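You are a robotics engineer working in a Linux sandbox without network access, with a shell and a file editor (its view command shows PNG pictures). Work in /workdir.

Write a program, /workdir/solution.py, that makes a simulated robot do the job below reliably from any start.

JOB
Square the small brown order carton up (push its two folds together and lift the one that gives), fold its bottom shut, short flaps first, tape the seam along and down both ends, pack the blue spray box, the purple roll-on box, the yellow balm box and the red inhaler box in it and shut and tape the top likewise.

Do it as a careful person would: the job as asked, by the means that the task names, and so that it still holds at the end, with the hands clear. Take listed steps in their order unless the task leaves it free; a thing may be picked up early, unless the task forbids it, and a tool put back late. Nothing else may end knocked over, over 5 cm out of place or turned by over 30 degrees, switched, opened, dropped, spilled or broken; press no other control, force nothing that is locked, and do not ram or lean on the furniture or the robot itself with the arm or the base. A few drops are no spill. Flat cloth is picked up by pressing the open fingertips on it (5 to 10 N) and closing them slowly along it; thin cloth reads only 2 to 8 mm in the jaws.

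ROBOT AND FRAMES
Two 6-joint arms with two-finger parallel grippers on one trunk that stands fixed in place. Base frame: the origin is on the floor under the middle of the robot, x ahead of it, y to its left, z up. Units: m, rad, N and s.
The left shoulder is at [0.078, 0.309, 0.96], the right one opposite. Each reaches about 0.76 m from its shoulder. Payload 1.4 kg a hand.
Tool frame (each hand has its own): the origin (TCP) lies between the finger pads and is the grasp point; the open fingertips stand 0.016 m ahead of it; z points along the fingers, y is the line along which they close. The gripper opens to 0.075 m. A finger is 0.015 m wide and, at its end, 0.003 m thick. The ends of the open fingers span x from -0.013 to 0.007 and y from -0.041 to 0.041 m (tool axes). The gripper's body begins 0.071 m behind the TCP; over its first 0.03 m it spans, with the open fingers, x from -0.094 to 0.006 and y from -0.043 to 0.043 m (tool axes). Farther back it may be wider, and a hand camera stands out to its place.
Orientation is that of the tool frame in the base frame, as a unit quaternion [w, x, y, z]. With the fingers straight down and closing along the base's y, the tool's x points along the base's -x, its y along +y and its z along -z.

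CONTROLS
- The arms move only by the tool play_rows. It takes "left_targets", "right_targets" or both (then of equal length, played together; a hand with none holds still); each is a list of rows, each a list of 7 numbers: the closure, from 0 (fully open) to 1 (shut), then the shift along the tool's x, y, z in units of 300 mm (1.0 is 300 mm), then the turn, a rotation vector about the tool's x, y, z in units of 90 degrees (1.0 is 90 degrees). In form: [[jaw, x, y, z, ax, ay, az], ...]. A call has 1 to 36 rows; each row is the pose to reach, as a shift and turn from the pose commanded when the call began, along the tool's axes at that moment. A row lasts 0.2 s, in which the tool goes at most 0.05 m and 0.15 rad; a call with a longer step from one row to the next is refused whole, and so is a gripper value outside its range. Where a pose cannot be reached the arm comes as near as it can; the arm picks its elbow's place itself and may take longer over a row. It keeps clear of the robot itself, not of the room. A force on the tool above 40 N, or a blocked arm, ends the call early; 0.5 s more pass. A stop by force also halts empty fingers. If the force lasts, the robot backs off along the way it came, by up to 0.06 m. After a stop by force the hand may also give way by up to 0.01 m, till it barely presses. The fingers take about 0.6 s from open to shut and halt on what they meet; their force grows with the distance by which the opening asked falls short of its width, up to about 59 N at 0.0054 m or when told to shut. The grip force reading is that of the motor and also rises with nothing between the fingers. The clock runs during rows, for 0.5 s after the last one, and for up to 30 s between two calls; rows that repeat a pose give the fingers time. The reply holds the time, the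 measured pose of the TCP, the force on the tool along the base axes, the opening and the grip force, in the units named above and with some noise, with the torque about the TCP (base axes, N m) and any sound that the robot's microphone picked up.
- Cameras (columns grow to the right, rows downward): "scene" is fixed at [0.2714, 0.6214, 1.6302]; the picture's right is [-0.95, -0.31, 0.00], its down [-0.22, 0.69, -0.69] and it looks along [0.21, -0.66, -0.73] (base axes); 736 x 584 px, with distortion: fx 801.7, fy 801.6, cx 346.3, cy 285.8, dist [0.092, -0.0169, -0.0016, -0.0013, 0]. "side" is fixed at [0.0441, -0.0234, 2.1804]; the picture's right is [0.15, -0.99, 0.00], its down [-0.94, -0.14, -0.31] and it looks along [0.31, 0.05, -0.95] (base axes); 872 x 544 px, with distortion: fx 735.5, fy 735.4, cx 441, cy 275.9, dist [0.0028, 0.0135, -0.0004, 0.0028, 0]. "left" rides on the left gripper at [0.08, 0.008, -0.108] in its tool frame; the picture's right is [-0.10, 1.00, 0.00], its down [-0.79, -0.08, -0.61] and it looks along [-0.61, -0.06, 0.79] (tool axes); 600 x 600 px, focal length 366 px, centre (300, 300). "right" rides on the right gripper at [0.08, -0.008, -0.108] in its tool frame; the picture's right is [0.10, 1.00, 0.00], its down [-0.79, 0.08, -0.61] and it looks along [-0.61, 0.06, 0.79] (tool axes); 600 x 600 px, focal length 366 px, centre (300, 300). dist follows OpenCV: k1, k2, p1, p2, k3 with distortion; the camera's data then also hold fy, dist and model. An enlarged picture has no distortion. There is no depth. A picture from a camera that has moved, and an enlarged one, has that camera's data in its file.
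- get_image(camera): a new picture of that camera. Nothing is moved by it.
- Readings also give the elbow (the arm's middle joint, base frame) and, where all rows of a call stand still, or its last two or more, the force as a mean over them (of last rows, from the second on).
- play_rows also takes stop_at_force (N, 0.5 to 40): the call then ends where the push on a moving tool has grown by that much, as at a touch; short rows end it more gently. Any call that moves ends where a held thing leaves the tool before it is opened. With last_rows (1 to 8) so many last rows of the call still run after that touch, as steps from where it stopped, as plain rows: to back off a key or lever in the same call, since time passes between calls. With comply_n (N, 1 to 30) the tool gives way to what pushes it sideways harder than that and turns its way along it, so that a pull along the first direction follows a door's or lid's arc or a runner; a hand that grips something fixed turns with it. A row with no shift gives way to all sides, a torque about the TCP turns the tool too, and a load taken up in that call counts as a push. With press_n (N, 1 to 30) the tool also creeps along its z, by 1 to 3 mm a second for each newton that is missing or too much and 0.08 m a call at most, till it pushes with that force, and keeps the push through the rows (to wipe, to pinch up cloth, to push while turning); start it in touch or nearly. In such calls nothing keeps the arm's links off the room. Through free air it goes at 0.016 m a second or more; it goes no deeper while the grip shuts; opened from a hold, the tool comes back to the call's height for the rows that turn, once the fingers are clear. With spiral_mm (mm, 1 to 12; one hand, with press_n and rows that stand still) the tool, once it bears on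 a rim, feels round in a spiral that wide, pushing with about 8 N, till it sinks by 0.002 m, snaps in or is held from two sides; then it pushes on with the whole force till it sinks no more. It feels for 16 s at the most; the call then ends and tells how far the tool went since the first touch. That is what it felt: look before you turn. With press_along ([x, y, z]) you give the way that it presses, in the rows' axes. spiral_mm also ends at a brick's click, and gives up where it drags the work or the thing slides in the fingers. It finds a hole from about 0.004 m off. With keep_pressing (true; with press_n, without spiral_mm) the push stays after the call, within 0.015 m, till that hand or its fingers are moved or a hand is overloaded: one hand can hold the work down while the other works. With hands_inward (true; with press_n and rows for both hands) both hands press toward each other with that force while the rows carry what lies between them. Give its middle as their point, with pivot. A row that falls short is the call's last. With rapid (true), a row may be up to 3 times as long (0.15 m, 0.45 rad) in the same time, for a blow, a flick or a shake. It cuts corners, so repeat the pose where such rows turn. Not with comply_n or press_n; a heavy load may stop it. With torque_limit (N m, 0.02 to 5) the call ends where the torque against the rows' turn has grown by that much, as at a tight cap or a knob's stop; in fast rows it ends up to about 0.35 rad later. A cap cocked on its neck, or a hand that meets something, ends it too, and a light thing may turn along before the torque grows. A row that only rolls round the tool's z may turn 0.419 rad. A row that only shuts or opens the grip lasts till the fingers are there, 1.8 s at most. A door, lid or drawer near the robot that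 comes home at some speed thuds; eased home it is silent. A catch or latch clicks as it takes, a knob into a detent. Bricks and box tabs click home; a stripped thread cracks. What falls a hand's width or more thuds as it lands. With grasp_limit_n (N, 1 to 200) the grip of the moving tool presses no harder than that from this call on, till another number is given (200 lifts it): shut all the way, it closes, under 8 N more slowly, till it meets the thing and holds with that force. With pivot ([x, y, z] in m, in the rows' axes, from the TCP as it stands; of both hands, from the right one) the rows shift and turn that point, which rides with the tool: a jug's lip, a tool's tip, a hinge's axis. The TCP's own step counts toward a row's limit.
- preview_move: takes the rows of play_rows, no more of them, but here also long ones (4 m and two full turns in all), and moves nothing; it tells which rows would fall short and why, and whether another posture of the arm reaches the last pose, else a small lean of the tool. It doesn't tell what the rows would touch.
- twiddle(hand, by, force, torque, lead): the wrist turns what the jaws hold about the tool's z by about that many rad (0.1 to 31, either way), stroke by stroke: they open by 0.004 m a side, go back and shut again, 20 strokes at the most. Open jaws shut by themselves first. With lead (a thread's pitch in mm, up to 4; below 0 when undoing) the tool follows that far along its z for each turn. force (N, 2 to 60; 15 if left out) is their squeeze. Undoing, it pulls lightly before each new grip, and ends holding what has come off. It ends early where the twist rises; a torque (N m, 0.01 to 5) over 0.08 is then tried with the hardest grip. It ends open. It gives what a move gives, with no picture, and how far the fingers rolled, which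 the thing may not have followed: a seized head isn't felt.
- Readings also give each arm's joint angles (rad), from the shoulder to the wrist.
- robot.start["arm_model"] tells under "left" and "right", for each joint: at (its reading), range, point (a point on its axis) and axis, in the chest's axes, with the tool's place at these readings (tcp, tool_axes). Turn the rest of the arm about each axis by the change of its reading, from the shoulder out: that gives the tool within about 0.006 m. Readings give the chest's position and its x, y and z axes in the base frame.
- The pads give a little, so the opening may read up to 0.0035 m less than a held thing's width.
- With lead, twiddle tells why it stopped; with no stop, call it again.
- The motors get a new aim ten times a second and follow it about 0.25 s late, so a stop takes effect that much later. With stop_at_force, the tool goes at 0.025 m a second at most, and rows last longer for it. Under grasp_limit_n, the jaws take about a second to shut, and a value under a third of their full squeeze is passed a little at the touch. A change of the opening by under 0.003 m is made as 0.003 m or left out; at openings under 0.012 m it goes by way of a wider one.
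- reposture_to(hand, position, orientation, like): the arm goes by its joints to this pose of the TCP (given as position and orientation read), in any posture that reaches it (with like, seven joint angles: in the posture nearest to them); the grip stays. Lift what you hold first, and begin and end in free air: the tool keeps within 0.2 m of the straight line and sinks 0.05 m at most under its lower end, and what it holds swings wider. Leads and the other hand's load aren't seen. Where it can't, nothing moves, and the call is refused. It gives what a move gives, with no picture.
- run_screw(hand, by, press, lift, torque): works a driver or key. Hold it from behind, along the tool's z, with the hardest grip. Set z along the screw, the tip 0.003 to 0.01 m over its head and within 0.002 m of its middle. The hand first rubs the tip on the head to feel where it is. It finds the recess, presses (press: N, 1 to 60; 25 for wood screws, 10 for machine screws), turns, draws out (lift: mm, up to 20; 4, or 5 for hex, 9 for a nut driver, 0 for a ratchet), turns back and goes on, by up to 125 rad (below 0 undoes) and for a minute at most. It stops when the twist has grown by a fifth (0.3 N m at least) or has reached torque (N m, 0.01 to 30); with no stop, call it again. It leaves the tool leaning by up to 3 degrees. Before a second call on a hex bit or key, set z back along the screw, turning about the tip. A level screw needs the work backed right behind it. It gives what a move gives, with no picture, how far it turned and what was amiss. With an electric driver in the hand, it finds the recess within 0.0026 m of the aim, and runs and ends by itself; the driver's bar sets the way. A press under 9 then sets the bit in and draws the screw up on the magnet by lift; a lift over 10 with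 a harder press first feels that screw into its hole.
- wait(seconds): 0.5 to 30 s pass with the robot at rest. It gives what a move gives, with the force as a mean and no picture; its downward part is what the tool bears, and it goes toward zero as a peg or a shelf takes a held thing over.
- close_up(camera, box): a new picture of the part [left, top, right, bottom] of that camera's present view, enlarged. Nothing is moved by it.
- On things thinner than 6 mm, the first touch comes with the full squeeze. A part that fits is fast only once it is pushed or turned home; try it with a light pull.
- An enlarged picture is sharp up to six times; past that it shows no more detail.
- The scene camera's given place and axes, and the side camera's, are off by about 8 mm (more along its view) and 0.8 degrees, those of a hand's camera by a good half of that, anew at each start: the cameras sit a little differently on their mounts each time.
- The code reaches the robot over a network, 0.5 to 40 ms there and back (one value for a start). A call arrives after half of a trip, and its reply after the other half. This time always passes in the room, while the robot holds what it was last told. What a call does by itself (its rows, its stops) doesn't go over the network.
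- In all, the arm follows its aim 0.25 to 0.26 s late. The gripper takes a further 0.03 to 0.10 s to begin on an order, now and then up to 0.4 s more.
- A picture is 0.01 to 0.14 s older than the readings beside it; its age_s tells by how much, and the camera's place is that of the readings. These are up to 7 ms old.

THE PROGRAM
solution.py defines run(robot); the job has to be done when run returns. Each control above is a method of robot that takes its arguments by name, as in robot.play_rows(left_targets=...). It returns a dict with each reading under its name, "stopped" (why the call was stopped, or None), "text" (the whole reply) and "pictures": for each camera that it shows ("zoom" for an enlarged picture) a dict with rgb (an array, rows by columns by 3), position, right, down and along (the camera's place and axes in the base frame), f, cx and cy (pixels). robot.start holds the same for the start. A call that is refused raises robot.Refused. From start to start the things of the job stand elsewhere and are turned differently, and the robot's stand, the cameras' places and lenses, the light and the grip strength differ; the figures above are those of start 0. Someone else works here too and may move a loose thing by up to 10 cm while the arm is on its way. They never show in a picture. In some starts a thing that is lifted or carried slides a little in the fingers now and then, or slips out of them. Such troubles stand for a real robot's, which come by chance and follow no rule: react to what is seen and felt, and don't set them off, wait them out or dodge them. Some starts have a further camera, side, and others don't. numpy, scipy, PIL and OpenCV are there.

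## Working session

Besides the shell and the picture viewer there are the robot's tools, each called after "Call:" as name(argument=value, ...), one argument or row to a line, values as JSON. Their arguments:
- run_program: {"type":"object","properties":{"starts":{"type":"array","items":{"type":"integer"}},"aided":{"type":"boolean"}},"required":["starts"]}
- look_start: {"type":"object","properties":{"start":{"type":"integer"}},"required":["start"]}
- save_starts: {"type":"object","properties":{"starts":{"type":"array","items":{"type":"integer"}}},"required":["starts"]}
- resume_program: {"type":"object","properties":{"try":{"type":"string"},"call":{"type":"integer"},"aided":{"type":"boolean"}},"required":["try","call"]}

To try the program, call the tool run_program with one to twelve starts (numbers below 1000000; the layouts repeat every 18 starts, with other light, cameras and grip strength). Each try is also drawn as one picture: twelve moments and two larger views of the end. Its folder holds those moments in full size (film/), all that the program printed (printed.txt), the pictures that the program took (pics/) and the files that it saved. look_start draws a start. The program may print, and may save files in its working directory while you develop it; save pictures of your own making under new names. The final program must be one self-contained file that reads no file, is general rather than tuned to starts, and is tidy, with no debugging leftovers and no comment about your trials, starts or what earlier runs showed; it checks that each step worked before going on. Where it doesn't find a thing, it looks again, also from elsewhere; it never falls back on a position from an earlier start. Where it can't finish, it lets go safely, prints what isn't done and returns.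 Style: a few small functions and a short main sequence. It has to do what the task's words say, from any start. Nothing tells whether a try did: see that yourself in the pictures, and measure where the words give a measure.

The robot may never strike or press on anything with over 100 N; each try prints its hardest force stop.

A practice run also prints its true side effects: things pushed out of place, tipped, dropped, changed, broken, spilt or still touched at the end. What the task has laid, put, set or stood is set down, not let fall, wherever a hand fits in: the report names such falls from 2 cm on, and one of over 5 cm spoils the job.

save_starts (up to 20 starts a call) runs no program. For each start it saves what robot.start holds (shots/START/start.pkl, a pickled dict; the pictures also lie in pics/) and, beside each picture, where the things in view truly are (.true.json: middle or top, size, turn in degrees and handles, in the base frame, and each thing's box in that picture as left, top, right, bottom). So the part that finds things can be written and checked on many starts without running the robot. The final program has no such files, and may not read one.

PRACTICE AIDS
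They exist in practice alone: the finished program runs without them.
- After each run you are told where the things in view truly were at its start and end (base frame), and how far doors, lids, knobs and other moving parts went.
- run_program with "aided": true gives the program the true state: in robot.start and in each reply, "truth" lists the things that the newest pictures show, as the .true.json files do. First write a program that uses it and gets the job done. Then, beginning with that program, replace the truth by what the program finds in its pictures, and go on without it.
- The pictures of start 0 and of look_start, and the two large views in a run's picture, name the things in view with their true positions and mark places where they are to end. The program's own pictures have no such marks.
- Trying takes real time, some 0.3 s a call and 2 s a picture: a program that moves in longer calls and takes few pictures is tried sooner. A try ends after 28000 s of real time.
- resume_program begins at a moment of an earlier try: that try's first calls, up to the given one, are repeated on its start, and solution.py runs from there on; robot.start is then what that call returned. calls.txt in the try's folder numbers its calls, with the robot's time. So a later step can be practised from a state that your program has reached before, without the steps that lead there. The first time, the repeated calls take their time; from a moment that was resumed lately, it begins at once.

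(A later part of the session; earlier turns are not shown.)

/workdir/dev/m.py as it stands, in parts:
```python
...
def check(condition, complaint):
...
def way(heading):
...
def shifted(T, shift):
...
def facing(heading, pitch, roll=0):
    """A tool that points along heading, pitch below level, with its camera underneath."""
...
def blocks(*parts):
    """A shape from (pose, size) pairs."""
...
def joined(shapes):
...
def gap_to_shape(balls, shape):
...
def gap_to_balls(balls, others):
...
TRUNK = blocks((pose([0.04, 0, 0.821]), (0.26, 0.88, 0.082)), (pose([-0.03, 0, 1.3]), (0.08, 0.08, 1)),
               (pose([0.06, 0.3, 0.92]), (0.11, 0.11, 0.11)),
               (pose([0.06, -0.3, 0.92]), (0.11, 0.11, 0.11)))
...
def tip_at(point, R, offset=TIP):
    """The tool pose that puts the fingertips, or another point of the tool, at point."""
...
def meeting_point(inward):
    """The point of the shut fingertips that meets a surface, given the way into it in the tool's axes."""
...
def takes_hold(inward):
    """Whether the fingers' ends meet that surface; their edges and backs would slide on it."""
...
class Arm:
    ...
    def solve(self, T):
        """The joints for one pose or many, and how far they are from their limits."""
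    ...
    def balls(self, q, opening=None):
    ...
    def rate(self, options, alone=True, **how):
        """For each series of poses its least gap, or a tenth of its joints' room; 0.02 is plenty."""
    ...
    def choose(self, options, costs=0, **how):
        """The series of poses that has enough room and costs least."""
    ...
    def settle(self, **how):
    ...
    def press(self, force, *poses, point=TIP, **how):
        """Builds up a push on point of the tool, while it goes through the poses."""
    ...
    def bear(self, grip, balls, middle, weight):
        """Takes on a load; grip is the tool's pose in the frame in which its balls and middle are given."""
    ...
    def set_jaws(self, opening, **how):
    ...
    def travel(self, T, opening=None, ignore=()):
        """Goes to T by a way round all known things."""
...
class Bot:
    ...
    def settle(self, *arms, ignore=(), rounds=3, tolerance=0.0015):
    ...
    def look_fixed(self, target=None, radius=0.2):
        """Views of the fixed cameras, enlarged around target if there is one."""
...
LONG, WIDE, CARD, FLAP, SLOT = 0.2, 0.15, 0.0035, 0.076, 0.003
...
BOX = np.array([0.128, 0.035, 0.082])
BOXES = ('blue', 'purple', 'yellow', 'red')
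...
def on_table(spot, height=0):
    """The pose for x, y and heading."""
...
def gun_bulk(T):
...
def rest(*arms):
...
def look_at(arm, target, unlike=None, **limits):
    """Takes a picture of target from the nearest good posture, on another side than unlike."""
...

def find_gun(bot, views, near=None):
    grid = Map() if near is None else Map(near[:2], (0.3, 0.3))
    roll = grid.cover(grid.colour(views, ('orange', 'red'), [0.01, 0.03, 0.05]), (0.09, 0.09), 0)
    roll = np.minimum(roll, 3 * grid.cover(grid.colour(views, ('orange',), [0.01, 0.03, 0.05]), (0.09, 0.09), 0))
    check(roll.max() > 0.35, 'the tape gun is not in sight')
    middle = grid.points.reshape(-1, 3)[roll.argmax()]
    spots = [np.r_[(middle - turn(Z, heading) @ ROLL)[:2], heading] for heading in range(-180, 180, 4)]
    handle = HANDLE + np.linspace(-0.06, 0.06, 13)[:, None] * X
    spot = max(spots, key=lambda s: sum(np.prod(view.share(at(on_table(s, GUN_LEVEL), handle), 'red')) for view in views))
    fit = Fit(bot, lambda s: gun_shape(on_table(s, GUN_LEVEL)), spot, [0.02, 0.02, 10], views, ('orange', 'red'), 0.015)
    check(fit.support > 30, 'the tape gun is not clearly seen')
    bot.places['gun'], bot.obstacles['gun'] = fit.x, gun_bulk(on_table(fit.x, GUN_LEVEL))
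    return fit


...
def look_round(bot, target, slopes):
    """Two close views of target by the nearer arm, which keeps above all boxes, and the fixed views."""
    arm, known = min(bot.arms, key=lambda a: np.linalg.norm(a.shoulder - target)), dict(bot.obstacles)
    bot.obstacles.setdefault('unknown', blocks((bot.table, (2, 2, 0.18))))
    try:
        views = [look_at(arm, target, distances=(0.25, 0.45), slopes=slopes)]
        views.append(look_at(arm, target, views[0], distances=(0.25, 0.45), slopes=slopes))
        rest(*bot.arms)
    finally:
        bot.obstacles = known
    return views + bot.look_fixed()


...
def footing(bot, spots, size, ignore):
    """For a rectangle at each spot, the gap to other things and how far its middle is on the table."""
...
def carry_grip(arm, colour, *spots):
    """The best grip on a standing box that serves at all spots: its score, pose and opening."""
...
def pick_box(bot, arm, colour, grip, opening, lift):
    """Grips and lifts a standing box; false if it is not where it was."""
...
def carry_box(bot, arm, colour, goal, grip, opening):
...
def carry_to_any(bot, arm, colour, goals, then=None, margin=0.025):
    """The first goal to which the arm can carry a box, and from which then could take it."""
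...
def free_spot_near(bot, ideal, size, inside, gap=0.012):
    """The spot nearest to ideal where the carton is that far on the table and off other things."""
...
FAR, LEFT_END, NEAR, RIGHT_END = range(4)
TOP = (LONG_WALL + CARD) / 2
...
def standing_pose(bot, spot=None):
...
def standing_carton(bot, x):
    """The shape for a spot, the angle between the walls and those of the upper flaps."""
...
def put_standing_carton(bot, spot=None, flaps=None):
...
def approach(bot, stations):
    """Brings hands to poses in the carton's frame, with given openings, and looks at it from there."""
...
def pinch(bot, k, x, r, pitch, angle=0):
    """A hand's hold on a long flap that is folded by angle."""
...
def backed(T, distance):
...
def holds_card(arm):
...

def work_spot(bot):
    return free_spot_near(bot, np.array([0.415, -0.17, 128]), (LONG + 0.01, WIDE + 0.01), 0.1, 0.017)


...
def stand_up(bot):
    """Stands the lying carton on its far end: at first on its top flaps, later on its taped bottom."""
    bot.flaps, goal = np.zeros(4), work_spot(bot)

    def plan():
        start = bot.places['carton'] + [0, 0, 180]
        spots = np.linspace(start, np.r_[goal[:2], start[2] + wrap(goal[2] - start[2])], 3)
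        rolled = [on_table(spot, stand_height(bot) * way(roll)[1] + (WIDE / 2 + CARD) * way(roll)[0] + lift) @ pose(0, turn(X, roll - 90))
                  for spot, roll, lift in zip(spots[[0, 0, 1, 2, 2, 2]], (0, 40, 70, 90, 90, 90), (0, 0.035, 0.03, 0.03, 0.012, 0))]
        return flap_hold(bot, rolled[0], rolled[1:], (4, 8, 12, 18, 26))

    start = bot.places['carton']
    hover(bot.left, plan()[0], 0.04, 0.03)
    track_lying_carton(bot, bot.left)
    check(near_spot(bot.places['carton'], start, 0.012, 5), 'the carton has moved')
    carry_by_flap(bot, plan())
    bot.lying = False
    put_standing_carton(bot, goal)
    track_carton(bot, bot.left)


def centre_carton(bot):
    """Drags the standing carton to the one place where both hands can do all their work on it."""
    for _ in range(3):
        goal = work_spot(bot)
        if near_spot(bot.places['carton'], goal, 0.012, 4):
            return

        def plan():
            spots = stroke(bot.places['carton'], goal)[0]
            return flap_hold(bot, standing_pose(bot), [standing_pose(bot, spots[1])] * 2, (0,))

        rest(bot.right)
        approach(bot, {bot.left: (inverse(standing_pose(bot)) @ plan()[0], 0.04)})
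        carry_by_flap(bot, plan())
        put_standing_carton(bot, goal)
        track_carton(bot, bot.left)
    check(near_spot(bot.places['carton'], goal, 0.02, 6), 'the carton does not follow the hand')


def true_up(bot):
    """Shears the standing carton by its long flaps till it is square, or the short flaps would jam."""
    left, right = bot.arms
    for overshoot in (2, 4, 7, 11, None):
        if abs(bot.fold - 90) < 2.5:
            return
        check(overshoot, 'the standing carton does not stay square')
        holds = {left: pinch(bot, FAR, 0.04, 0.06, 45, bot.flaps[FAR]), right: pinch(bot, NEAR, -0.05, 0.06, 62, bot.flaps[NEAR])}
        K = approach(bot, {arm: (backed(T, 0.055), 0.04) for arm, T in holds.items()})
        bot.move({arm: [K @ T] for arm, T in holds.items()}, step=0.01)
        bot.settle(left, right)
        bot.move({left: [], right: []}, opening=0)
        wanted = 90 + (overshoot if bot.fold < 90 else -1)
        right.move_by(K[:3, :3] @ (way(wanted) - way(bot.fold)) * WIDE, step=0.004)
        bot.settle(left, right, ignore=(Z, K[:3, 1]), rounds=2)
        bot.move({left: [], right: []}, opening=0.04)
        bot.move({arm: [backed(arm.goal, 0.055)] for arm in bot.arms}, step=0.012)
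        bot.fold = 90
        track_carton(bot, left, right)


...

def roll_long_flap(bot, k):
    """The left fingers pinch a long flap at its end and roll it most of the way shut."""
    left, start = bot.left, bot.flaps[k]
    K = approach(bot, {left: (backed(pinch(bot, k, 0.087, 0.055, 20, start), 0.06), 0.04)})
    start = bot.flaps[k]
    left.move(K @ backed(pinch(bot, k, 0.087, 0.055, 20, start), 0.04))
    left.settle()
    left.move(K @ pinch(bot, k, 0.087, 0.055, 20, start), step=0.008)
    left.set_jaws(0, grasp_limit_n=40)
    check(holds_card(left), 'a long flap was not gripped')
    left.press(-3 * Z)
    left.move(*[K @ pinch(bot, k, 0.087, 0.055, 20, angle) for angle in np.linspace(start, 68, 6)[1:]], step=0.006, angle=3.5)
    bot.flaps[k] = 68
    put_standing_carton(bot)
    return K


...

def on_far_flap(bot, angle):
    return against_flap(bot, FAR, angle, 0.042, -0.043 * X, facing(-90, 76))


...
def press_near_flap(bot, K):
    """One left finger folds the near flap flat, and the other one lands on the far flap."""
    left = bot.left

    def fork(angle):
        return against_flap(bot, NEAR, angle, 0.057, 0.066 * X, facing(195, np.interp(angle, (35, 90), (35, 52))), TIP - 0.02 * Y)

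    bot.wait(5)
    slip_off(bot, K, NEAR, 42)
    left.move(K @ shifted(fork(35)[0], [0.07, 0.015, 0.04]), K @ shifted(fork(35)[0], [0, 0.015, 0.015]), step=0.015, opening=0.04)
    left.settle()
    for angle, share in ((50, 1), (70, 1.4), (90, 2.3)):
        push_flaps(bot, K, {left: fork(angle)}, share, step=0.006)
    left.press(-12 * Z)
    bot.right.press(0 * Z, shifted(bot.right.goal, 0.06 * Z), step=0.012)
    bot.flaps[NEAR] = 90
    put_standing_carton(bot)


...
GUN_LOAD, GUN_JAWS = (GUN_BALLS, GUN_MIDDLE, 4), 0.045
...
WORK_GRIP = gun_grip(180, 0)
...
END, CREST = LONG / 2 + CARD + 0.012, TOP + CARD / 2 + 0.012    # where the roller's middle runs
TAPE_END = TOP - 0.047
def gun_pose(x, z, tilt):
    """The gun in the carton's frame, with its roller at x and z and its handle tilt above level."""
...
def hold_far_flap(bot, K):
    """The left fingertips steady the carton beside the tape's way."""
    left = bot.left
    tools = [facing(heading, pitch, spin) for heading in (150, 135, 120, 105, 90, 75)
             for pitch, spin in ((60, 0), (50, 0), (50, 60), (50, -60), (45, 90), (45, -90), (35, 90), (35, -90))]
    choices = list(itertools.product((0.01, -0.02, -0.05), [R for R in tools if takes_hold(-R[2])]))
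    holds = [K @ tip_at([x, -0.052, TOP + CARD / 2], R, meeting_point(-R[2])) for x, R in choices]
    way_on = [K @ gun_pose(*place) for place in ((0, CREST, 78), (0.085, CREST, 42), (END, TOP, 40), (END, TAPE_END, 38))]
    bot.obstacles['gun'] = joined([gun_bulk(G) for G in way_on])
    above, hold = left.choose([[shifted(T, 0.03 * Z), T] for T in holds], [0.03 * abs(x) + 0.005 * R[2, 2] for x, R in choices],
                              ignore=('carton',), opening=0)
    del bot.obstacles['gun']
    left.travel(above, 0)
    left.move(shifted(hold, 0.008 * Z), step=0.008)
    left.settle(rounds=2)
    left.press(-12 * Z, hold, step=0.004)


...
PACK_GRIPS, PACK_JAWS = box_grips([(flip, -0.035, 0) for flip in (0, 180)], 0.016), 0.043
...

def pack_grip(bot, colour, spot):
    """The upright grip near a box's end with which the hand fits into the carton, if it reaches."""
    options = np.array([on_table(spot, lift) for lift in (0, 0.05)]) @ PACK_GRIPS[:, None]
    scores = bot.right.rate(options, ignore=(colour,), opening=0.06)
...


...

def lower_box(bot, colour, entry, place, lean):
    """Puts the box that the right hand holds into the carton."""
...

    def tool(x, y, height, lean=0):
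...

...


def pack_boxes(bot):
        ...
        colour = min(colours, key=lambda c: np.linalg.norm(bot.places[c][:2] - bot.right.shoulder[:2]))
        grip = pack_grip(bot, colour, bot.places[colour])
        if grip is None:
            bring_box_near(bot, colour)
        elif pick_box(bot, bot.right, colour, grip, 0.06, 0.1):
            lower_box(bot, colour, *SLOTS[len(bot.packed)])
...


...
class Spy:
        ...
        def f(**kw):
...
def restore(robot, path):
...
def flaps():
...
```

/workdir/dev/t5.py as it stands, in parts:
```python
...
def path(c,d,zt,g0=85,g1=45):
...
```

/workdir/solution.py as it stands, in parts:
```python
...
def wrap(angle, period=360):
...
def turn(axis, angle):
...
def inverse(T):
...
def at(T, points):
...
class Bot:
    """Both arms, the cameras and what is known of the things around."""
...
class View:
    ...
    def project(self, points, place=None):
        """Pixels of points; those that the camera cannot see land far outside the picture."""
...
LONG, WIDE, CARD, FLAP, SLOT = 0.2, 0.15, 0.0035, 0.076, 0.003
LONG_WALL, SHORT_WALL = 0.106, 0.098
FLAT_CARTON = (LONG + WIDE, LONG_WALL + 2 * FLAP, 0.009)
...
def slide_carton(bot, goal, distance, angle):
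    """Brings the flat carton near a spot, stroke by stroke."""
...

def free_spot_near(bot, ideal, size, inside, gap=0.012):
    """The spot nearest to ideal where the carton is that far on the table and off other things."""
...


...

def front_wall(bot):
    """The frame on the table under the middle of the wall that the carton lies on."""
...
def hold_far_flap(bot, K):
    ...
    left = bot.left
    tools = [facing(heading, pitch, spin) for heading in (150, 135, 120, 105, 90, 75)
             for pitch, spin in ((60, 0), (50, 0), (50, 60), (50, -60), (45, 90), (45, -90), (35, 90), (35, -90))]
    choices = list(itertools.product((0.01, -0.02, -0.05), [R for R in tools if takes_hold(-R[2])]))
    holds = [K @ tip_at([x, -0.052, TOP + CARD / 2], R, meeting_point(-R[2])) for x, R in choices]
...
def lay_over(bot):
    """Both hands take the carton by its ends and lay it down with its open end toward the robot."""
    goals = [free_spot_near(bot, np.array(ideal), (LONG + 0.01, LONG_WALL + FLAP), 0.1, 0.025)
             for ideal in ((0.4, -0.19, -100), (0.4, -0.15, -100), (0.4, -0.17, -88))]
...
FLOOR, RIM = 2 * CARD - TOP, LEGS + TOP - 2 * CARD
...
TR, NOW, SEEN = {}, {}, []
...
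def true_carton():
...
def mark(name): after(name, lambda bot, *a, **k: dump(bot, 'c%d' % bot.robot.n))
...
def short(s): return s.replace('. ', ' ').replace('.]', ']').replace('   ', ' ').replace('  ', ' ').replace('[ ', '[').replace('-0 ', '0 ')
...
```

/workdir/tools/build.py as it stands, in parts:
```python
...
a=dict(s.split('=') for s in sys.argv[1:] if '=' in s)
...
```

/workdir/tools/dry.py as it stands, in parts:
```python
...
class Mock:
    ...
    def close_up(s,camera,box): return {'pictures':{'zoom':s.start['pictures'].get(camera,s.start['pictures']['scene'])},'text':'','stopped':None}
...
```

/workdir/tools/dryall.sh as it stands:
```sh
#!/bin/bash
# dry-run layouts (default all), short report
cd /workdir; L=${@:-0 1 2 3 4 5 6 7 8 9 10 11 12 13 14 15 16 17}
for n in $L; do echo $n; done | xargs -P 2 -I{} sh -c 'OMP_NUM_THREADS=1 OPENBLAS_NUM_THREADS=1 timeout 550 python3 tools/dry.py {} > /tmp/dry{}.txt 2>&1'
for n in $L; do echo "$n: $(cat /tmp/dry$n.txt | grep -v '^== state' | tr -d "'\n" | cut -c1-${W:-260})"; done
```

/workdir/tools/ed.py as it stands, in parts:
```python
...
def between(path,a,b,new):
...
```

Call:
resume_program(
  try="086_start9",
  call=566,
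  aided=true,
)

```text
start 9: the program ran to its end; ended at 961 s after 131 calls; force stops 0; side effects: none; picture: runs/091_start9/film.png
truly, at the start (base frame, m): small brown order carton middle [0.42, -0.299, 0.742], turned -81.0 degrees; blue spray box middle [0.293, 0.153, 0.757], turned 174.0 degrees; small brown order carton inside top [0.374, -0.307, 0.818], turned -81.0 degrees; purple roll-on box middle [0.425, 0.077, 0.757], turned 27.0 degrees; yellow balm box middle [0.375, -0.021, 0.781], turned 0.0 degrees; red inhaler box middle [0.44, -0.103, 0.757], turned 162.0 degrees; small brown order carton left bottom flap middle [0.33, -0.289, 0.748], turned to 0.0 degrees (shut 90.0, open 0.0); small brown order carton front bottom flap middle [0.33, -0.314, 0.742], turned to 0.0 degrees (shut 90.0, open 0.0); small brown order carton left wall middle [0.416, -0.275, 0.748], turned to 2.0 degrees (shut 90.0, open 0.0); small brown order carton left top flap middle [0.502, -0.261, 0.748], turned to 0.0 degrees (shut 90.0, open 0.0); small brown order carton back bottom flap middle [0.354, -0.462, 0.751], turned to 0.0 degrees (shut 90.0, open 0.0); small brown order carton front top flap middle [0.51, -0.285, 0.742], turned to 0.0 degrees (shut 90.0, open 0.0); brown gift tray middle [0.5, 0.35, 0.755], turned -90.0 degrees; small brown order carton back wall middle [0.444, -0.447, 0.751], turned to 178.0 degrees (shut 90.0, open 0.0); small brown order carton right bottom flap middle [0.362, -0.486, 0.744], turned to -0.0 degrees (shut 90.0, open 0.0); small brown order carton right wall middle [0.448, -0.472, 0.744], turned to 2.0 degrees (shut 90.0, open 0.0)
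truly, at the end (base frame, m): small brown order carton middle [0.455, -0.122, 0.795], turned -52.0 degrees; blue spray box middle [0.64, -0.341, 0.781], turned 0.0 degrees; purple roll-on box middle [0.64, -0.414, 0.781], turned 1.0 degrees; yellow balm box middle [0.645, -0.55, 0.781], turned 0.0 degrees; red inhaler box middle [0.642, -0.48, 0.781], turned 1.0 degrees; small brown order carton front top flap middle [0.456, -0.122, 0.886], turned to -1.1 degrees (shut 90.0, open 0.0); small brown order carton left top flap middle [0.331, -0.088, 0.882], turned to 0.0 degrees (shut 90.0, open 0.0); small brown order carton back top flap middle [0.333, -0.214, 0.886], turned to 1.0 degrees (shut 90.0, open 0.0); small brown order carton left wall middle [0.331, -0.088, 0.795], turned to 91.1 degrees (shut 90.0, open 0.0); small brown order carton right top flap middle [0.457, -0.248, 0.882], turned to 0.0 degrees (shut 90.0, open 0.0); small brown order carton front bottom flap middle [0.425, -0.146, 0.742], turned to 90.1 degrees (shut 90.0, open 0.0); small brown order carton left bottom flap middle [0.354, -0.119, 0.746], turned to 89.8 degrees (shut 90.0, open 0.0); small brown order carton back wall middle [0.333, -0.214, 0.795], turned to 88.9 degrees (shut 90.0, open 0.0); small brown order carton right wall middle [0.457, -0.249, 0.795], turned to 91.1 degrees (shut 90.0, open 0.0); small brown order carton back bottom flap middle [0.363, -0.191, 0.742], turned to 90.1 degrees (shut 90.0, open 0.0); small brown order carton right bottom flap middle [0.434, -0.218, 0.746], turned to 89.8 degrees (shut 90.0, open 0.0)
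truly, parts that move: small brown order carton left bottom flap turns from 90 (shut) to 0 (open) degrees: 0 at the start, 0 to 108.8 on the way, 89.8 at the end; small brown order carton front bottom flap turns from 90 (shut) to 0 (open) degrees: 0 at the start, -0.9 to 90.3 on the way, 90.1 at the end; small brown order carton left wall turns from 90 (shut) to 0 (open) degrees: 2 at the start, 2 to 92 on the way, 91.1 at the end; small brown order carton left top flap turns from 90 (shut) to 0 (open) degrees: 0 at the start, 0 to 0 on the way, 0 at the end; small brown order carton back bottom flap turns from 90 (shut) to 0 (open) degrees: 0 at the start, -4.3 to 90.3 on the way, 90.1 at the end; small brown order carton front top flap turns from 90 (shut) to 0 (open) degrees: 0 at the start, -1.9 to 7 on the way, -1.1 at the end; small brown order carton back wall turns from 90 (shut) to 0 (open) degrees: 178 at the start, 88 to 178 on the way, 88.9 at the end; small brown order carton right bottom flap turns from 90 (shut) to 0 (open) degrees: -0 at the start, -0 to 98 on the way, 89.8 at the end
1. -0. -1.] [ 0.2 -0.3 -0.8]  roller true[-147.   -2.   21.] own[-148.    4.   21.] g84
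606 x96 z0 t38 true[92 -2 -2] own[96 0 -2] g38 F[0.2 -0.7 -2.9] c[-2 1 1] h15
608 x116 z-3 t37 true[118 -4 -12] own[120 0 -10] g38 F[0.2 -0.4 0.5] c[-2 1 1] h15
611 x116 z-22 t37 true[114 -2 -27] own[114 1 -25] g38 F[-1.7 -0.4 0 ] c[-2 1 1] h15
613 x116 z-26 t37 true[116 -2 -31] own[110 3 -28] g38 F[-5.6 0.1 1 ] c[-3 1 1] h16
615 x116 z-61 t36 true[113 -3 -64] own[111 2 -63] g36 F[-5.8 0.4 0.6] c[-3 1 1] h18
617 x116 z-61 t36 true[115 -3 -65] own[114 0 -61] g36 F[-1.2 -0.6 0.3] c[-3 1 1] h18
619 x156 z-61 t42 true[145 4 -61] own[146 2 -57] g41 F[-0.8 -1.1 -1.1] c[-3 1 1] h18
   NOTE 622 ['heard: snap']
  632 gun at [ 0.447 -0.673 10.704] err [-4. -0.  1.]
== state 9 call 632 t=886
  636 carton [  0.382  -0.174 129.676] fold 91 [87. 95. 90. 89.] err [-3.  0. -0.]  90 bbf90 fbf90 lbf90 lw91 rbf90 rw91 q 0.70 [51, 0, 65, 100]
  643 carton [  0.381  -0.174 129.88 ] fold 91 [89. 95. 90. 89.] err [-4.  0. -0.]  90 bbf90 fbf90 lbf90 lw91 rbf90 rw91 q 0.69 [91, 69, 96, 115]
652 i1 roll0 yaw130 z129 l[105 47 -3] F[-6 0.2 -0.3] r[-100 52 -14] F[5.7 0.2 1.3]
654 i2 roll26 yaw130 z150 l[104 47 -2] F[-4.7 0 0.3] r[-101 51 -14] F[7 -0.2 -0.3]
656 i3 roll73 yaw121 z142 l[105 50 -1] F[-4.9 0.7 0.6] r[-101 53 -14] F[6.7 0.3 -0.4]
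658 i4 roll110 yaw106 z133 l[105 50 -3] F[-5.5 1.3 0.8] r[-102 55 -14] F[6.7 0.7 -0.7]
660 i5 roll97 yaw92 z117 l[104 48 -6] F[-4.5 1.7 1.5] r[-102 53 -16] F[6.5 0 0 ]
662 i6 roll97 yaw93 z93 l[104 48 -7] F[-7.1 -0.3 0.5] r[-102 52 -17] F[6.1 -0.6 0.1]
664 i7 roll91 yaw93 z80 l[105 49 -7] F[-7 -0.2 0.1] r[-102 52 -16] F[6.1 -0.5 -0.4]
666 i7 roll90 yaw93 z79 l[106 48 -6] F[-0.8 0 0 ] r[-103 52 -16] F[-0.1 -0.2 0.1]
  671 lying: fold 88.8 (true 91.1) err [-2.  4. -0.] at [  0.4    -0.168 -87.258]
== state 10 call 671 t=926
  677 lying: fold 88.9 (true 91.1) err [-2.  3. -0.] at [  0.4    -0.169 -87.363]
683 carry_by_fla_1823 l[2 1 9] c[1 2 0] 180 bbf90 fbf90 lbf90 lw91 rbf90 rw91
685 carry_by_fla_1824 l[0 0 -2] c[1 13 0] 168 bbf90 fbf90 lbf90 lw91 rbf90 rw91
688 carry_by_fla_1827 l[-4 -1 4] c[-6 -8 36] 92 bbf90 fbf90 lbf90 lw91 rbf90 rw91
691 carry_by_fla_1829 l[1 0 2] c[-1 -7 35] 92 bbf90 fbf90 lbf90 lw91 rbf90 rw91
694 carry_by_fla_1832 l[7 3 2] c[-1 -6 35] 90 bbf90 fbf90 lbf90 lw91 rbf90 rw91
  697 carton [  0.391  -0.168 128.163] fold 89 [-1. -0.  1. -0.] err [-3.  0.  0.]  90 bbf90 fbf90 lbf90 lw91 rbf90 rw91 q 0.72 [83, 62, 138]
== state 11 call 697 t=961
```

```bash
cd /workdir && python3 - <<'E'
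import sys; sys.path.insert(0,'tools'); from ed import *
between(pp,"def pack_grip","def lower_box",'''def pack_scores(bot, colour, spots):
    """For a box at each spot, how well either of the grips that fit into the carton can be had."""
    boxes = np.array([[on_table(spot, lift) for lift in (0, 0.05)] for spot in spots])
    options = boxes[:, None] @ PACK_GRIPS[:, None]
    return bot.right.rate(options.reshape(-1, 2, 4, 4), ignore=(colour,), opening=0.06).reshape(-1, 2)


def bring_box_near(bot, colour):
    shoulder = bot.right.shoulder * [1, 1, 0]
    goals = np.array([np.r_[(shoulder + r * way(azimuth))[:2], azimuth + swing]
                      for r in np.arange(0.26, 0.52, 0.02) for azimuth in range(-60, 20, 4) for swing in (0, 25, -25)])
    gap, inside = footing(bot, goals, BOX, (colour,))
    merit = np.minimum(gap, 0.05) + np.minimum(inside, 0.07) + 3 * pack_scores(bot, colour, goals).max(1)
    move = carry_to_any(bot, bot.right, colour, goals[np.argsort(-merit)[:40]], margin=0.015)
    check(move, 'there is no way to bring the %s box near' % colour)
    carry_box(bot, *move)


''')
sub(pp,"""        grip = pack_grip(bot, colour, bot.places[colour])
        if grip is None:
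            bring_box_near(bot, colour)
        elif pick_box(bot, bot.right, colour, grip, 0.06, 0.1):""","""        scores = pack_scores(bot, colour, [bot.places[colour]])[0]
        if scores.max() < 0.006:
            bring_box_near(bot, colour)
        elif pick_box(bot, bot.right, colour, PACK_GRIPS[scores.argmax()], 0.06, 0.1):""")
E
python3 tools/build.py && AT=11 W=420 tools/dryall.sh
```

```text
0: t=389 calls=205 gunR/pick_gun^:2057=6
1: t=389 calls=205 yellowR/pick_box^:1458=6
2: t=395 calls=206 trunkL/slip_off^:1963=1 trunkL/press_near_flap^:1992=1 gunR/pick_gun^:2057=6
3: FAILED at call 672 [pack_boxes:2297, bring_box_near:2257, check:26] Trouble(there is no way to bring the blue box near)t=99 calls=54 
4: FAILED at call 672 [pack_boxes:2297, bring_box_near:2257, check:26] Trouble(there is no way to bring the yellow box near)t=142 calls=81 blueR/pick_box^:1458=6
5: FAILED at call 654 [pack_boxes:2297, bring_box_near:2257, check:26] Trouble(there is no way to bring the blue box near)t=99 calls=54 
6: FAILED at call 672 [pack_boxes:2297, bring_box_near:2257, check:26] Trouble(there is no way to bring the blue box near)t=142 calls=81 purpleR/pick_box^:1458=6
7: t=395 calls=206 trunkL/slip_off^:1963=1 trunkL/press_near_flap^:1992=1 gunR/pick_gun^:2057=6
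8: t=392 calls=205 leafletR/roll^:2142=-7 trunkL/slip_off^:1963=-4 trunkL/press_near_flap^:1992=-4 gunR/pick_gun^:2057=-1 trunkL/approach^:1774=4 trunkR/lay_gun_down^:2073=6 trunkR/let_go^:1485=6
9: FAILED at call 838 [tape_seam:2201, lay_gun_down:2070, travel:402, route:438] Trouble(there is no free way for an arm)t=356 calls=186 trunkL/slip_off^:1963=-19 trunkL/press_near_flap^:1992=-12 trunkL/roll_long_flap^:1949=-4 trunkL/approach^:1774=3 yellowR/pick_box^:1458=6
10: FAILED at call 690 [pack_boxes:2297, bring_box_near:2257, check:26] Trouble(there is no way to bring the blue box near)t=142 calls=81 redR/pick_box^:1458=6
11: t=386 calls=205 trunkL/slip_off^:1963=1 trunkL/press_near_flap^:1992=1 gunR/pick_gun^:2057=6
12: t=386 calls=205 trunkL/slip_off^:1963=1 trunkL/press_near_flap^:1992=1 gunR/pick_gun^:2057=6
13: t=392 calls=205 yellowR/pick_box^:1458=6
14: FAILED at call 607 [pack_boxes:2297, bring_box_near:2257, check:26] Trouble(there is no way to bring the blue box near)t=54 calls=27 
15: FAILED at call 672 [pack_boxes:2297, bring_box_near:2257, check:26] Trouble(there is no way to bring the red box near)t=142 calls=81 blueR/pick_box^:1458=6
16: FAILED at call 552 [pack_boxes:2297, bring_box_near:2257, check:26] Trouble(there is no way to bring the blue box near)t=54 calls=27 
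17: FAILED at call 628 [pack_boxes:2297, bring_box_near:2257, check:26] Trouble(there is no way to bring the blue box near)t=54 calls=27 
```

```bash
cd /workdir && cat > /tmp/t1.py <<'E'
import sys; sys.path.insert(0,'/workdir/dev')
from m import *
for n in (3,14,16):
    bot=restore(None,'/tmp/mock/%d/st_fail.pkl'%n); print(n,{k:v.round(2) for k,v in bot.places.items()},bot.packed)
    for c in BOXES:
        if c in bot.packed: continue
        s,g,o=carry_grip(bot.right,c,bot.places[c]); print(' ',c,round(s,4),o,g[:3,2].round(2),g[:3,3].round(3),pack_scores(bot,c,[bot.places[c]]).round(3))
        if s<0.002:
            q=bot.right.solve(on_table(bot.places[c])@g)[0]; B=bot.right.balls(q,o); print('    ',{k:round(float(gap_to_shape(B,v)),3) for k,v in bot.obstacles.items()})
E
python3 /tmp/t1.py
```

```text
3 {'leaflet': array([0.64, 0.12, 0.  ]), 'gun': array([ 0.36, -0.56, 41.  ]), 'carton': array([  0.42,  -0.17, 128.  ]), 'blue': array([  0.64,  -0.19, 180.  ]), 'purple': array([  0.31,  -0.37, 189.  ]), 'yellow': array([  0.31,  -0.37, 189.  ]), 'red': array([ 0.64, -0.4 ,  0.  ]), 'home': array([ 0.45, -0.52, 10.  ])} ['yellow', 'purple']
  blue -0.0005 0.06 [-0.5   0.   -0.87] [-0.012 -0.     0.066] [[-0.09  -0.085]]
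     {'table': 0.05, 'leaflet': 0.052, 'wall': 0.039, 'red': 0.141, 'blue': 0.008, 'carton': -0.016, 'gun': 0.255}
  red 0.008 0.06 [ 0.5   0.   -0.87] [-0.008  0.     0.066] [[-0.085 -0.09 ]]
14 {'leaflet': array([0.69, 0.07, 0.  ]), 'gun': array([ 0.39, -0.54, 35.  ]), 'carton': array([  0.42,  -0.17, 128.  ]), 'blue': array([ 0.64, -0.23,  0.  ]), 'purple': array([ 0.64, -0.37,  0.  ]), 'yellow': array([ 0.64, -0.44,  0.  ]), 'red': array([  0.36,  -0.34, -33.  ]), 'home': array([ 0.5 , -0.57, 10.  ])} ['red']
  blue -0.0007 0.06 [ 0.34  0.   -0.94] [-0.025  0.     0.067] [[-0.079 -0.097]]
     {'table': 0.051, 'leaflet': 0.04, 'wall': 0.093, 'yellow': 0.142, 'purple': 0.075, 'blue': 0.008, 'carton': -0.02, 'gun': 0.194}
  purple 0.0079 0.06 [ 0.5   0.   -0.87] [-0.008  0.     0.066] [[-0.08  -0.095]]
  yellow 0.0079 0.06 [ 0.5   0.   -0.87] [-0.008  0.     0.066] [[-0.093 -0.083]]
16 {'leaflet': array([0.69, 0.07, 0.  ]), 'gun': array([ 0.39, -0.54, 35.  ]), 'carton': array([  0.42,  -0.17, 128.  ]), 'blue': array([ 0.64, -0.23,  0.  ]), 'purple': array([  0.36,  -0.34, -33.  ]), 'yellow': array([ 0.64, -0.37,  0.  ]), 'red': array([ 0.64, -0.44,  0.  ]), 'home': array([ 0.5 , -0.57, 10.  ])} ['purple']
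  blue -0.0007 0.06 [ 0.34  0.   -0.94] [-0.025  0.     0.067] [[-0.079 -0.097]]
     {'table': 0.051, 'leaflet': 0.04, 'wall': 0.093, 'red': 0.142, 'yellow': 0.075, 'blue': 0.008, 'carton': -0.02, 'gun': 0.194}
  yellow 0.0079 0.06 [ 0.5   0.   -0.87] [-0.008  0.     0.066] [[-0.08  -0.095]]
  red 0.0079 0.06 [ 0.5   0.   -0.87] [-0.008  0.     0.066] [[-0.093 -0.083]]
```

```bash
cd /workdir && python3 - <<'E'
import sys; sys.path.insert(0,'tools'); from ed import *
sub(p7,'''def work_spot(bot):
    return free_spot_near(bot, np.array([0.415, -0.17, 128]), (LONG + 0.01, WIDE + 0.01), 0.1, 0.017)
''','''def work_spot(bot, aside=0):
    """The one place where both hands can do all their work on the carton, or one to the left of it."""
    return free_spot_near(bot, np.array([0.415 - 0.4 * aside, aside - 0.17, 128]), (LONG + 0.01, WIDE + 0.01), 0.1, 0.017)
''')
sub(p7,"bot.flaps, goal = np.zeros(4), work_spot(bot)","bot.flaps, goal = np.zeros(4), pack_spot(bot) if bot.upright else work_spot(bot)")
sub(p7,'''def centre_carton(bot):
    """Drags the standing carton to the one place where both hands can do all their work on it."""
    for _ in range(3):
        goal = work_spot(bot)
''','''def drag_carton(bot, goal):
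    for _ in range(3):
''')
sub(p7,"    centre_carton(bot)\n","    drag_carton(bot, work_spot(bot))\n")
sub(pp,"        centre_carton(bot)\n","        drag_carton(bot, pack_spot(bot))\n")
sub(pp,"def bring_box_near",'''def pack_spot(bot):
    """Where the carton is to stand so as not to hide a box from the right hand."""
    for aside in (0, 0.04, 0.07, 0.1):
        spot = work_spot(bot, aside)
        with supposing(bot, carton=standing_carton(bot, np.r_[spot, 90, 0, 0, 0, 0])):
            if all(carry_grip(bot.right, c, bot.places[c])[0] > 0.005 for c in BOXES if c not in bot.packed):
                return spot
    return work_spot(bot, 0.07)


def bring_box_near''')
sub(p4,"def find_gun(",'''@contextlib.contextmanager
def supposing(bot, **shapes):
    known, bot.obstacles = bot.obstacles, bot.obstacles | shapes
    try:
        yield
    finally:
        bot.obstacles = known


def find_gun(''')
between(p4,"    arm, known = min(bot.arms","    return views + bot.look_fixed()",'''    arm = min(bot.arms, key=lambda a: np.linalg.norm(a.shoulder - target))
    with supposing(bot, unknown=bot.obstacles.get('unknown', blocks((bot.table, (2, 2, 0.18))))):
        views = [look_at(arm, target, distances=(0.25, 0.45), slopes=slopes)]
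        views.append(look_at(arm, target, views[0], distances=(0.25, 0.45), slopes=slopes))
        rest(*bot.arms)
''')
between(p8,"    bot.obstacles['gun'] = joined([gun_bulk(G)","    left.travel(above, 0)",'''    with supposing(bot, gun=joined([gun_bulk(G) for G in way_on])):
        above, hold = left.choose([[shifted(T, 0.03 * Z), T] for T in holds], [0.03 * abs(x) + 0.005 * R[2, 2] for x, R in choices],
                                  ignore=('carton',), opening=0)
''')
E
python3 tools/build.py; cat > /tmp/t1.py <<'E'
import sys; sys.path.insert(0,'/workdir/dev')
from m import *
bot=restore(None,'/tmp/mock/9/st_12.pkl'); K=standing_pose(bot); L=bot.left; print(bot.places['carton'])
for k in (FAR,NEAR):
  for pitch in (20,26,32):
    out=[]
    for ang,back in ((0,0.06),(0,0),(30,0),(42,0),(68,0),(42 if k==NEAR else 68,0.035),(42 if k==NEAR else 68,0.06)):
        T=shifted(K@pinch(bot,k,0.087,0.055,pitch,ang),back*K[:3,0]); q,room=L.solve(T); B=L.balls(q,0.016); g=gap_to_shape(B[:,None],TRUNK); i=g.argmin()
        out.append('%d/%d: %.0f(#%d) r%.2f'%(ang,back*1000,g[i]*1000,i,room))
    print(k,pitch,out)
print(B[i], len(B))
bot=restore(None,'/tmp/mock/9/st_fail.pkl'); R=bot.right; B=R.balls(R.aim); print({k:round(float(gap_to_shape(B,v)),3) for k,v in bot.obstacles.items()}, gap_to_shape(B,TRUNK), gap_to_balls(B,bot.left.balls(bot.left.aim)), R.aim, bot.places['gun'])
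E
python3 /tmp/t1.py
```

```text
[  0.395  -0.17  128.   ]
0 20 ['0/60: 61(#0) r0.53', '0/0: 56(#0) r0.78', '30/0: 53(#0) r0.69', '42/0: 50(#0) r0.58', '68/0: 12(#14) r0.23', '68/35: 7(#14) r0.13', '68/60: 4(#15) r0.06']
0 26 ['0/60: 62(#0) r0.61', '0/0: 57(#0) r0.87', '30/0: 54(#0) r0.82', '42/0: 51(#0) r0.77', '68/0: 16(#14) r0.37', '68/35: 13(#15) r0.28', '68/60: 8(#15) r0.21']
0 32 ['0/60: 62(#0) r0.71', '0/0: 57(#0) r0.97', '30/0: 54(#0) r0.91', '42/0: 51(#0) r0.90', '68/0: 20(#14) r0.52', '68/35: 16(#15) r0.44', '68/60: 13(#15) r0.39']
2 20 ['0/60: -18(#22) r0.58', '0/0: 9(#22) r0.83', '30/0: 15(#22) r0.68', '42/0: 17(#22) r0.55', '68/0: 21(#22) r0.19', '42/35: -4(#22) r0.48', '42/60: -19(#22) r0.43']
2 26 ['0/60: -4(#22) r0.67', '0/0: 11(#22) r0.92', '30/0: 21(#22) r0.81', '42/0: 24(#22) r0.73', '68/0: 29(#22) r0.31', '42/35: 3(#22) r0.63', '42/60: -10(#22) r0.52']
2 32 ['0/60: 11(#22) r0.77', '0/0: 20(#22) r1.02', '30/0: 30(#22) r0.90', '42/0: 33(#22) r0.87', '68/0: 37(#0) r0.45', '42/35: 14(#22) r0.71', '42/60: 3(#22) r0.60']
[0.182 0.026 0.881 0.02 ] 51
{'table': 0.124, 'leaflet': 0.246, 'wall': 0.42, 'carton': 0.047} 0.01468320289073656 0.020984963503364432 [ 1.519  0.008  2.555 -0.992  2.427 -0.838] [ 0.449 -0.671 10.   ]
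```

```bash
cd /workdir && python3 - <<'E'
import sys; sys.path.insert(0,'tools'); from ed import *
between(p7,"def roll_long_flap","def on_far_flap",'''def end_pinch(bot, k, angle):
    return pinch(bot, k, 0.087, 0.056, 30, angle)


def roll_long_flap(bot, k):
    """The left fingers pinch a long flap at its end and roll it most of the way shut."""
    left = bot.left
    K = approach(bot, {left: (backed(end_pinch(bot, k, bot.flaps[k]), 0.055), 0.04)})
    start = bot.flaps[k]
    left.move(K @ backed(end_pinch(bot, k, start), 0.04))
    left.settle()
    left.move(K @ end_pinch(bot, k, start), step=0.008)
    left.set_jaws(0, grasp_limit_n=40)
    check(holds_card(left), 'a long flap was not gripped')
    left.press(-3 * Z)
    left.move(*[K @ end_pinch(bot, k, angle) for angle in np.linspace(start, 68, 6)[1:]], step=0.006, angle=3.5)
    bot.flaps[k] = 68
    put_standing_carton(bot)
    return K


def slip_off(bot, K, k, angle):
    T = K @ end_pinch(bot, k, angle)
    bot.left.press(0 * Z, T, step=0.01)
    bot.left.set_jaws(0.016)
    bot.left.move(T, backed(shifted(T, 0.02 * K[:3, 0]), 0.03), step=0.01)


''')
sub(p7,"[0.07, 0.015, 0.04]","[0.05, 0.015, 0.045]")
sub(p8,"""for arm in bot.arms}, step=0.012)
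""","""for arm in bot.arms}, step=0.012)
    rest(left)
""")
E
python3 tools/build.py && AT=7 W=420 tools/dryall.sh
```

```text
0: t=683 calls=344 roomL/hold_far_flap:2168=1 gunR/pick_gun:2066=6 gunR/pick_gun^:2066=6
1: t=657 calls=333 roomL/hold_far_flap:2168=1 yellowR/pick_box^:1464=6
2: t=684 calls=346 gunR/pick_gun^:2066=6 gunR/pick_gun:2066=6
3: t=686 calls=345 trunkR/carry_box^:1500=2 trunkR/let_go^:1491=2 gunR/pick_gun^:2066=6 gunR/pick_gun:2066=6
4: t=694 calls=356 roomL/hold_far_flap:2168=1 gunR/pick_gun^:2066=6 gunR/pick_gun:2066=6
5: t=686 calls=345 trunkR/carry_box^:1500=2 trunkR/let_go^:1491=2 gunR/pick_gun^:2066=6 gunR/pick_gun:2066=6
6: t=694 calls=356 roomL/hold_far_flap:2168=1 gunR/pick_gun^:2066=6 gunR/pick_gun:2066=6
7: t=684 calls=346 gunR/pick_gun^:2066=6 gunR/pick_gun:2066=6
8: t=666 calls=336 leafletR/roll^:2151=-7 gunR/pick_gun:2066=-1 gunR/pick_gun^:2066=-1 trunkR/pick_gun:2072=6 trunkR/lay_gun_down^:2082=6 trunkR/let_go^:1491=6
9: t=634 calls=313 yellowR/pick_box^:1464=6
10: t=694 calls=356 roomL/hold_far_flap:2168=1 gunR/pick_gun^:2066=6 gunR/pick_gun:2066=6
11: t=656 calls=335 gunR/pick_gun^:2066=6 gunR/pick_gun:2066=6
12: t=656 calls=335 gunR/pick_gun^:2066=6 gunR/pick_gun:2066=6
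13: t=664 calls=333 roomL/hold_far_flap:2168=1 roomR/hover:1254=4 yellowR/pick_box^:1464=6
14: t=682 calls=346 gunR/pick_gun^:2066=6 gunR/pick_gun:2066=6
15: t=694 calls=356 roomL/hold_far_flap:2168=1 gunR/pick_gun^:2066=6 gunR/pick_gun:2066=6
16: t=682 calls=346 gunR/pick_gun^:2066=6 gunR/pick_gun:2066=6
17: t=682 calls=346 gunR/pick_gun^:2066=6 gunR/pick_gun:2066=6
```

```bash
cd /workdir && sed -n '2168p;2151p;2066p' solution.py; cat > /tmp/t1.py <<'E'
import sys; sys.path.insert(0,'/workdir/dev')
from m import *
for n,st in ((4,8),(4,13),(9,8),(9,13),(8,13)):
    bot=restore(None,'/tmp/mock/%d/st_%d.pkl'%(n,st)); K=standing_pose(bot); left=bot.left; print(n,st,bot.places['carton'])
    ch=[(x,h,p,s) for x in (0.04,0.01,-0.02,-0.05) for h in range(60,200,15) for p,s in ((70,0),(60, 0), (50, 0), (50, 60), (50, -60), (45, 90), (45, -90), (35, 90), (35, -90)) if takes_hold(-facing(h,p,s)[2])]
    holds=[K @ tip_at([x, -0.052, TOP + CARD / 2], R, meeting_point(-R[2])) for x,h,p,s in ch for R in [facing(h,p,s)]]
    way_on = [K @ gun_pose(*place) for place in ((0, CREST, 78), (0.085, CREST, 42), (END, TOP, 40), (END, TAPE_END, 38))]
    o=np.array([[shifted(T, 0.03 * Z), T] for T in holds])
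    with supposing(bot, gun=joined([gun_bulk(G) for G in way_on])): s=left.rate(o,ignore=('carton',),opening=0)
    print([(ch[k],int(s[k]*1000)) for k in np.argsort(-s)[:14]])
bot=restore(None,'/tmp/mock/8/st_13.pkl'); K=standing_pose(bot); R=bot.right; R.bear(WORK_GRIP,*GUN_LOAD)
for pl in ((-END-0.035,CREST+0.02,83),(-END-0.012,TAPE_END,83),(-END,TAPE_END,83),(-END,CREST,83),(END,TAPE_END,36),(END+0.04,TAPE_END,42)):
    q=R.solve(K@gun_pose(*pl)@WORK_GRIP)[0]; B=R.balls(q,0.02); g=gap_to_shape(B[:,None],bot.obstacles['leaflet']); print(np.round(pl,3),g.min().round(3),g.argmin(),B[g.argmin()])
print(bot.places['leaflet'])
E
python3 /tmp/t1.py
```

```text
    right.move(T, step=0.008)
    bot.move({arm: [K @ gun_pose(x, z, tilt) @ bot.right.grip] * (arm is bot.right) for arm in pushes}, pushes=pushes,
    left.travel(above, 0)
4 8 [  0.425  -0.17  128.   ]
[((0.04, 135, 35, -90), 17), ((0.04, 135, 45, -90), 0), ((0.01, 135, 35, -90), 0), ((0.04, 180, 60, 0), 0), ((0.04, 150, 50, -60), 0), ((-0.05, 150, 35, -90), -1), ((0.04, 195, 60, 0), -1), ((-0.05, 150, 45, 90), -2), ((0.04, 135, 50, 0), -2), ((-0.02, 150, 45, 90), -3), ((0.01, 150, 45, 90), -4), ((0.01, 150, 50, 0), -4), ((0.04, 150, 45, 90), -5), ((0.04, 165, 60, 0), -5)]
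4 13 [  0.425  -0.17  128.   ]
[((0.04, 135, 35, -90), 17), ((0.01, 135, 35, -90), 17), ((0.04, 135, 45, -90), 6), ((0.04, 135, 50, -60), 2), ((0.04, 150, 50, -60), 0), ((0.01, 150, 50, -60), 0), ((0.01, 135, 50, 0), 0), ((0.04, 135, 60, 0), -1), ((-0.05, 195, 50, 60), -2), ((-0.05, 150, 45, 90), -2), ((0.01, 165, 60, 0), -2), ((0.01, 135, 45, -90), -2), ((-0.02, 150, 45, 90), -3), ((0.01, 150, 45, 90), -4)]
9 8 [  0.395  -0.17  128.   ]
[((0.01, 135, 35, -90), 17), ((0.04, 135, 35, -90), 17), ((0.04, 135, 45, -90), 6), ((-0.02, 135, 35, -90), 0), ((0.01, 135, 45, -90), 0), ((0.01, 150, 50, -60), 0), ((0.04, 150, 50, -60), 0), ((0.04, 135, 50, -60), 0), ((0.04, 150, 45, 90), 0), ((0.01, 135, 50, 0), -7), ((0.04, 120, 35, -90), -7), ((0.01, 180, 60, 0), -8), ((-0.05, 180, 35, -90), -9), ((-0.05, 180, 45, -90), -9)]
9 13 [  0.395  -0.17  128.   ]
[((0.04, 135, 50, -60), 19), ((0.01, 135, 35, -90), 17), ((0.04, 135, 35, -90), 17), ((-0.02, 135, 35, -90), 17), ((0.04, 120, 35, -90), 11), ((0.01, 135, 45, -90), 6), ((0.04, 135, 45, -90), 6), ((0.04, 120, 45, -90), 0), ((0.01, 150, 50, -60), 0), ((0.04, 150, 50, -60), 0), ((-0.02, 150, 50, -60), 0), ((0.01, 135, 50, -60), 0), ((0.04, 150, 45, 90), 0), ((0.04, 150, 70, 0), -2)]
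8 13 [  0.41  -0.17 128.  ]
[((0.01, 135, 35, -90), 17), ((0.04, 135, 35, -90), 17), ((0.04, 135, 50, -60), 14), ((0.01, 135, 45, -90), 6), ((0.04, 135, 45, -90), 6), ((-0.02, 135, 35, -90), 5), ((-0.05, 150, 45, 90), 0), ((0.01, 150, 50, -60), 0), ((0.04, 150, 50, -60), 0), ((-0.05, 150, 45, -90), -1), ((-0.02, 150, 45, 90), -1), ((0.04, 120, 35, -90), -1), ((0.01, 150, 45, 90), -2), ((-0.05, 195, 50, 0), -2)]
[-0.151  0.089 83.   ] 0.013 52 [ 0.547 -0.345  0.983  0.03 ]
[-0.128  0.008 83.   ] -0.007 52 [ 0.533 -0.327  0.902  0.03 ]
[-0.116  0.008 83.   ] 0.003 52 [ 0.525 -0.317  0.902  0.03 ]
[-0.116  0.068 83.   ] 0.033 52 [ 0.525 -0.317  0.963  0.03 ]
[ 0.116  0.008 36.   ] 0.237 62 [ 0.346 -0.07   0.821  0.018]
[ 0.156  0.008 42.   ] 0.274 62 [ 0.322 -0.04   0.822  0.018]
[  0.677  -0.226 -45.   ]
```

```bash
cd /workdir && python3 - <<'E'
import sys; sys.path.insert(0,'tools'); from ed import *
between(p6,"def free_spot_near","def front_wall",'''def free_spot_near(bot, ideal, inside, gap, *sizes):
    """The spot nearest to ideal that is so far on the table, with rectangles round it off other things."""
    shifts = np.array(sorted(itertools.product(np.arange(-0.15, 0.151, 0.005), repeat=2), key=np.linalg.norm))
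    spots = ideal + np.c_[shifts, np.zeros(len(shifts))]
    gaps, insides = np.min([footing(bot, spots, size, ('carton',)) for size in sizes], 0)
    return spots[np.minimum(np.minimum(gaps - gap, insides - inside), 0).argmax()]


def bring_carton_back(bot):
    slide_carton(bot, free_spot_near(bot, [0.385, -0.21, -105], 0.115, 0.012, FLAT_CARTON), 0.012, 5)
    bot.fold = 2


''')
sub(p7,"np.array([0.415 - 0.4 * aside, aside - 0.17, 128]), (LONG + 0.01, WIDE + 0.01), 0.1, 0.017)","[0.415 - 0.4 * aside, aside - 0.17, 128], 0.1, 0.017, (LONG + 0.01, WIDE + 0.01), (0.27, 0.05))")
sub(pp,"free_spot_near(bot, np.array(ideal), (LONG + 0.01, LONG_WALL + FLAP), 0.1, 0.025)","free_spot_near(bot, ideal, 0.1, 0.025, (LONG + 0.01, LONG_WALL + FLAP))")
sub(p8,"itertools.product((0.01, -0.02, -0.05), [R","itertools.product((0.01, 0.025, 0.04, -0.02), [R")
sub(p8,"in (150, 135, 120, 105, 90, 75)","in (150, 135, 128, 120)")
sub(p8,"((60, 0), (50, 0), (50, 60), (50, -60), (45, 90), (45, -90), (35, 90), (35, -90))","((50, 0), (50, -60), (45, -90), (35, -90))")
E
cat > x/b.py <<'E'
def boxes(bot):
    out=''
    K=standing_pose(bot)
    for c in BOXES:
        t=next((v for k,v in NOW.items() if k.startswith(c) and k.endswith('box')),None)
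        if t and np.linalg.norm(np.array(t['centre'][:2])-K[:2,3])<0.15: out+=' %s%s y%.0f t%s'%(c[0],((at(inverse(K),t['centre'])-(FLOOR+0.041)*Z)*1000).round(0),wrap(t['yaw']-bot.places['carton'][2]-90,180),t.get('tilt'))
    return out
_mv=Bot.move
def mv(bot,*a,**k):
    _mv(bot,*a,**k); st=[f for f in traceback.extract_stack() if f.name=='lower_box']
    if st:
        whole = bot.fixed['scene']; c = whole.project(np.r_[bot.places['carton'][:2], 0.88]); h = np.array([150, 120]); p = bot.robot.close_up(camera='scene', box=np.r_[c - h, c + h].astype(int).tolist())['pictures']['zoom']; cv2.imwrite(f'my_{bot.robot.n:04d}.jpg', p['rgb'][..., ::-1])
        r=bot.right; R=turn(Z,bot.places['carton'][2]); t=true_carton(); e = '' if t is None else (np.r_[((t - bot.places['carton']) * [1, 1, 0] @ R)[:2] * 1000, wrap(t[2] - bot.places['carton'][2], 180)].round(0))
        print(short('%d L%d e%s c%s%s'%(bot.robot.n,st[0].lineno%100,((at(r.place,r.weight[1])-at(r.goal,r.weight[1]))@R*1000).round(0),e,boxes(bot))))
Bot.move=mv
mark('lower_box')
E
python3 tools/build.py from=091_start9:11 to=12 x=x/b.py && V=1 python3 tools/dry.py 9 2>&1 | tail -3 | cut -c1-300; grep -n "def lower_box" solution.py
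```

```text
resume 091_start9 call 697
== state 12 call 893 t=196

t=196 calls=108 redR/mv^:2519=6
2280:def lower_box(bot, colour, entry, place, lean):
```

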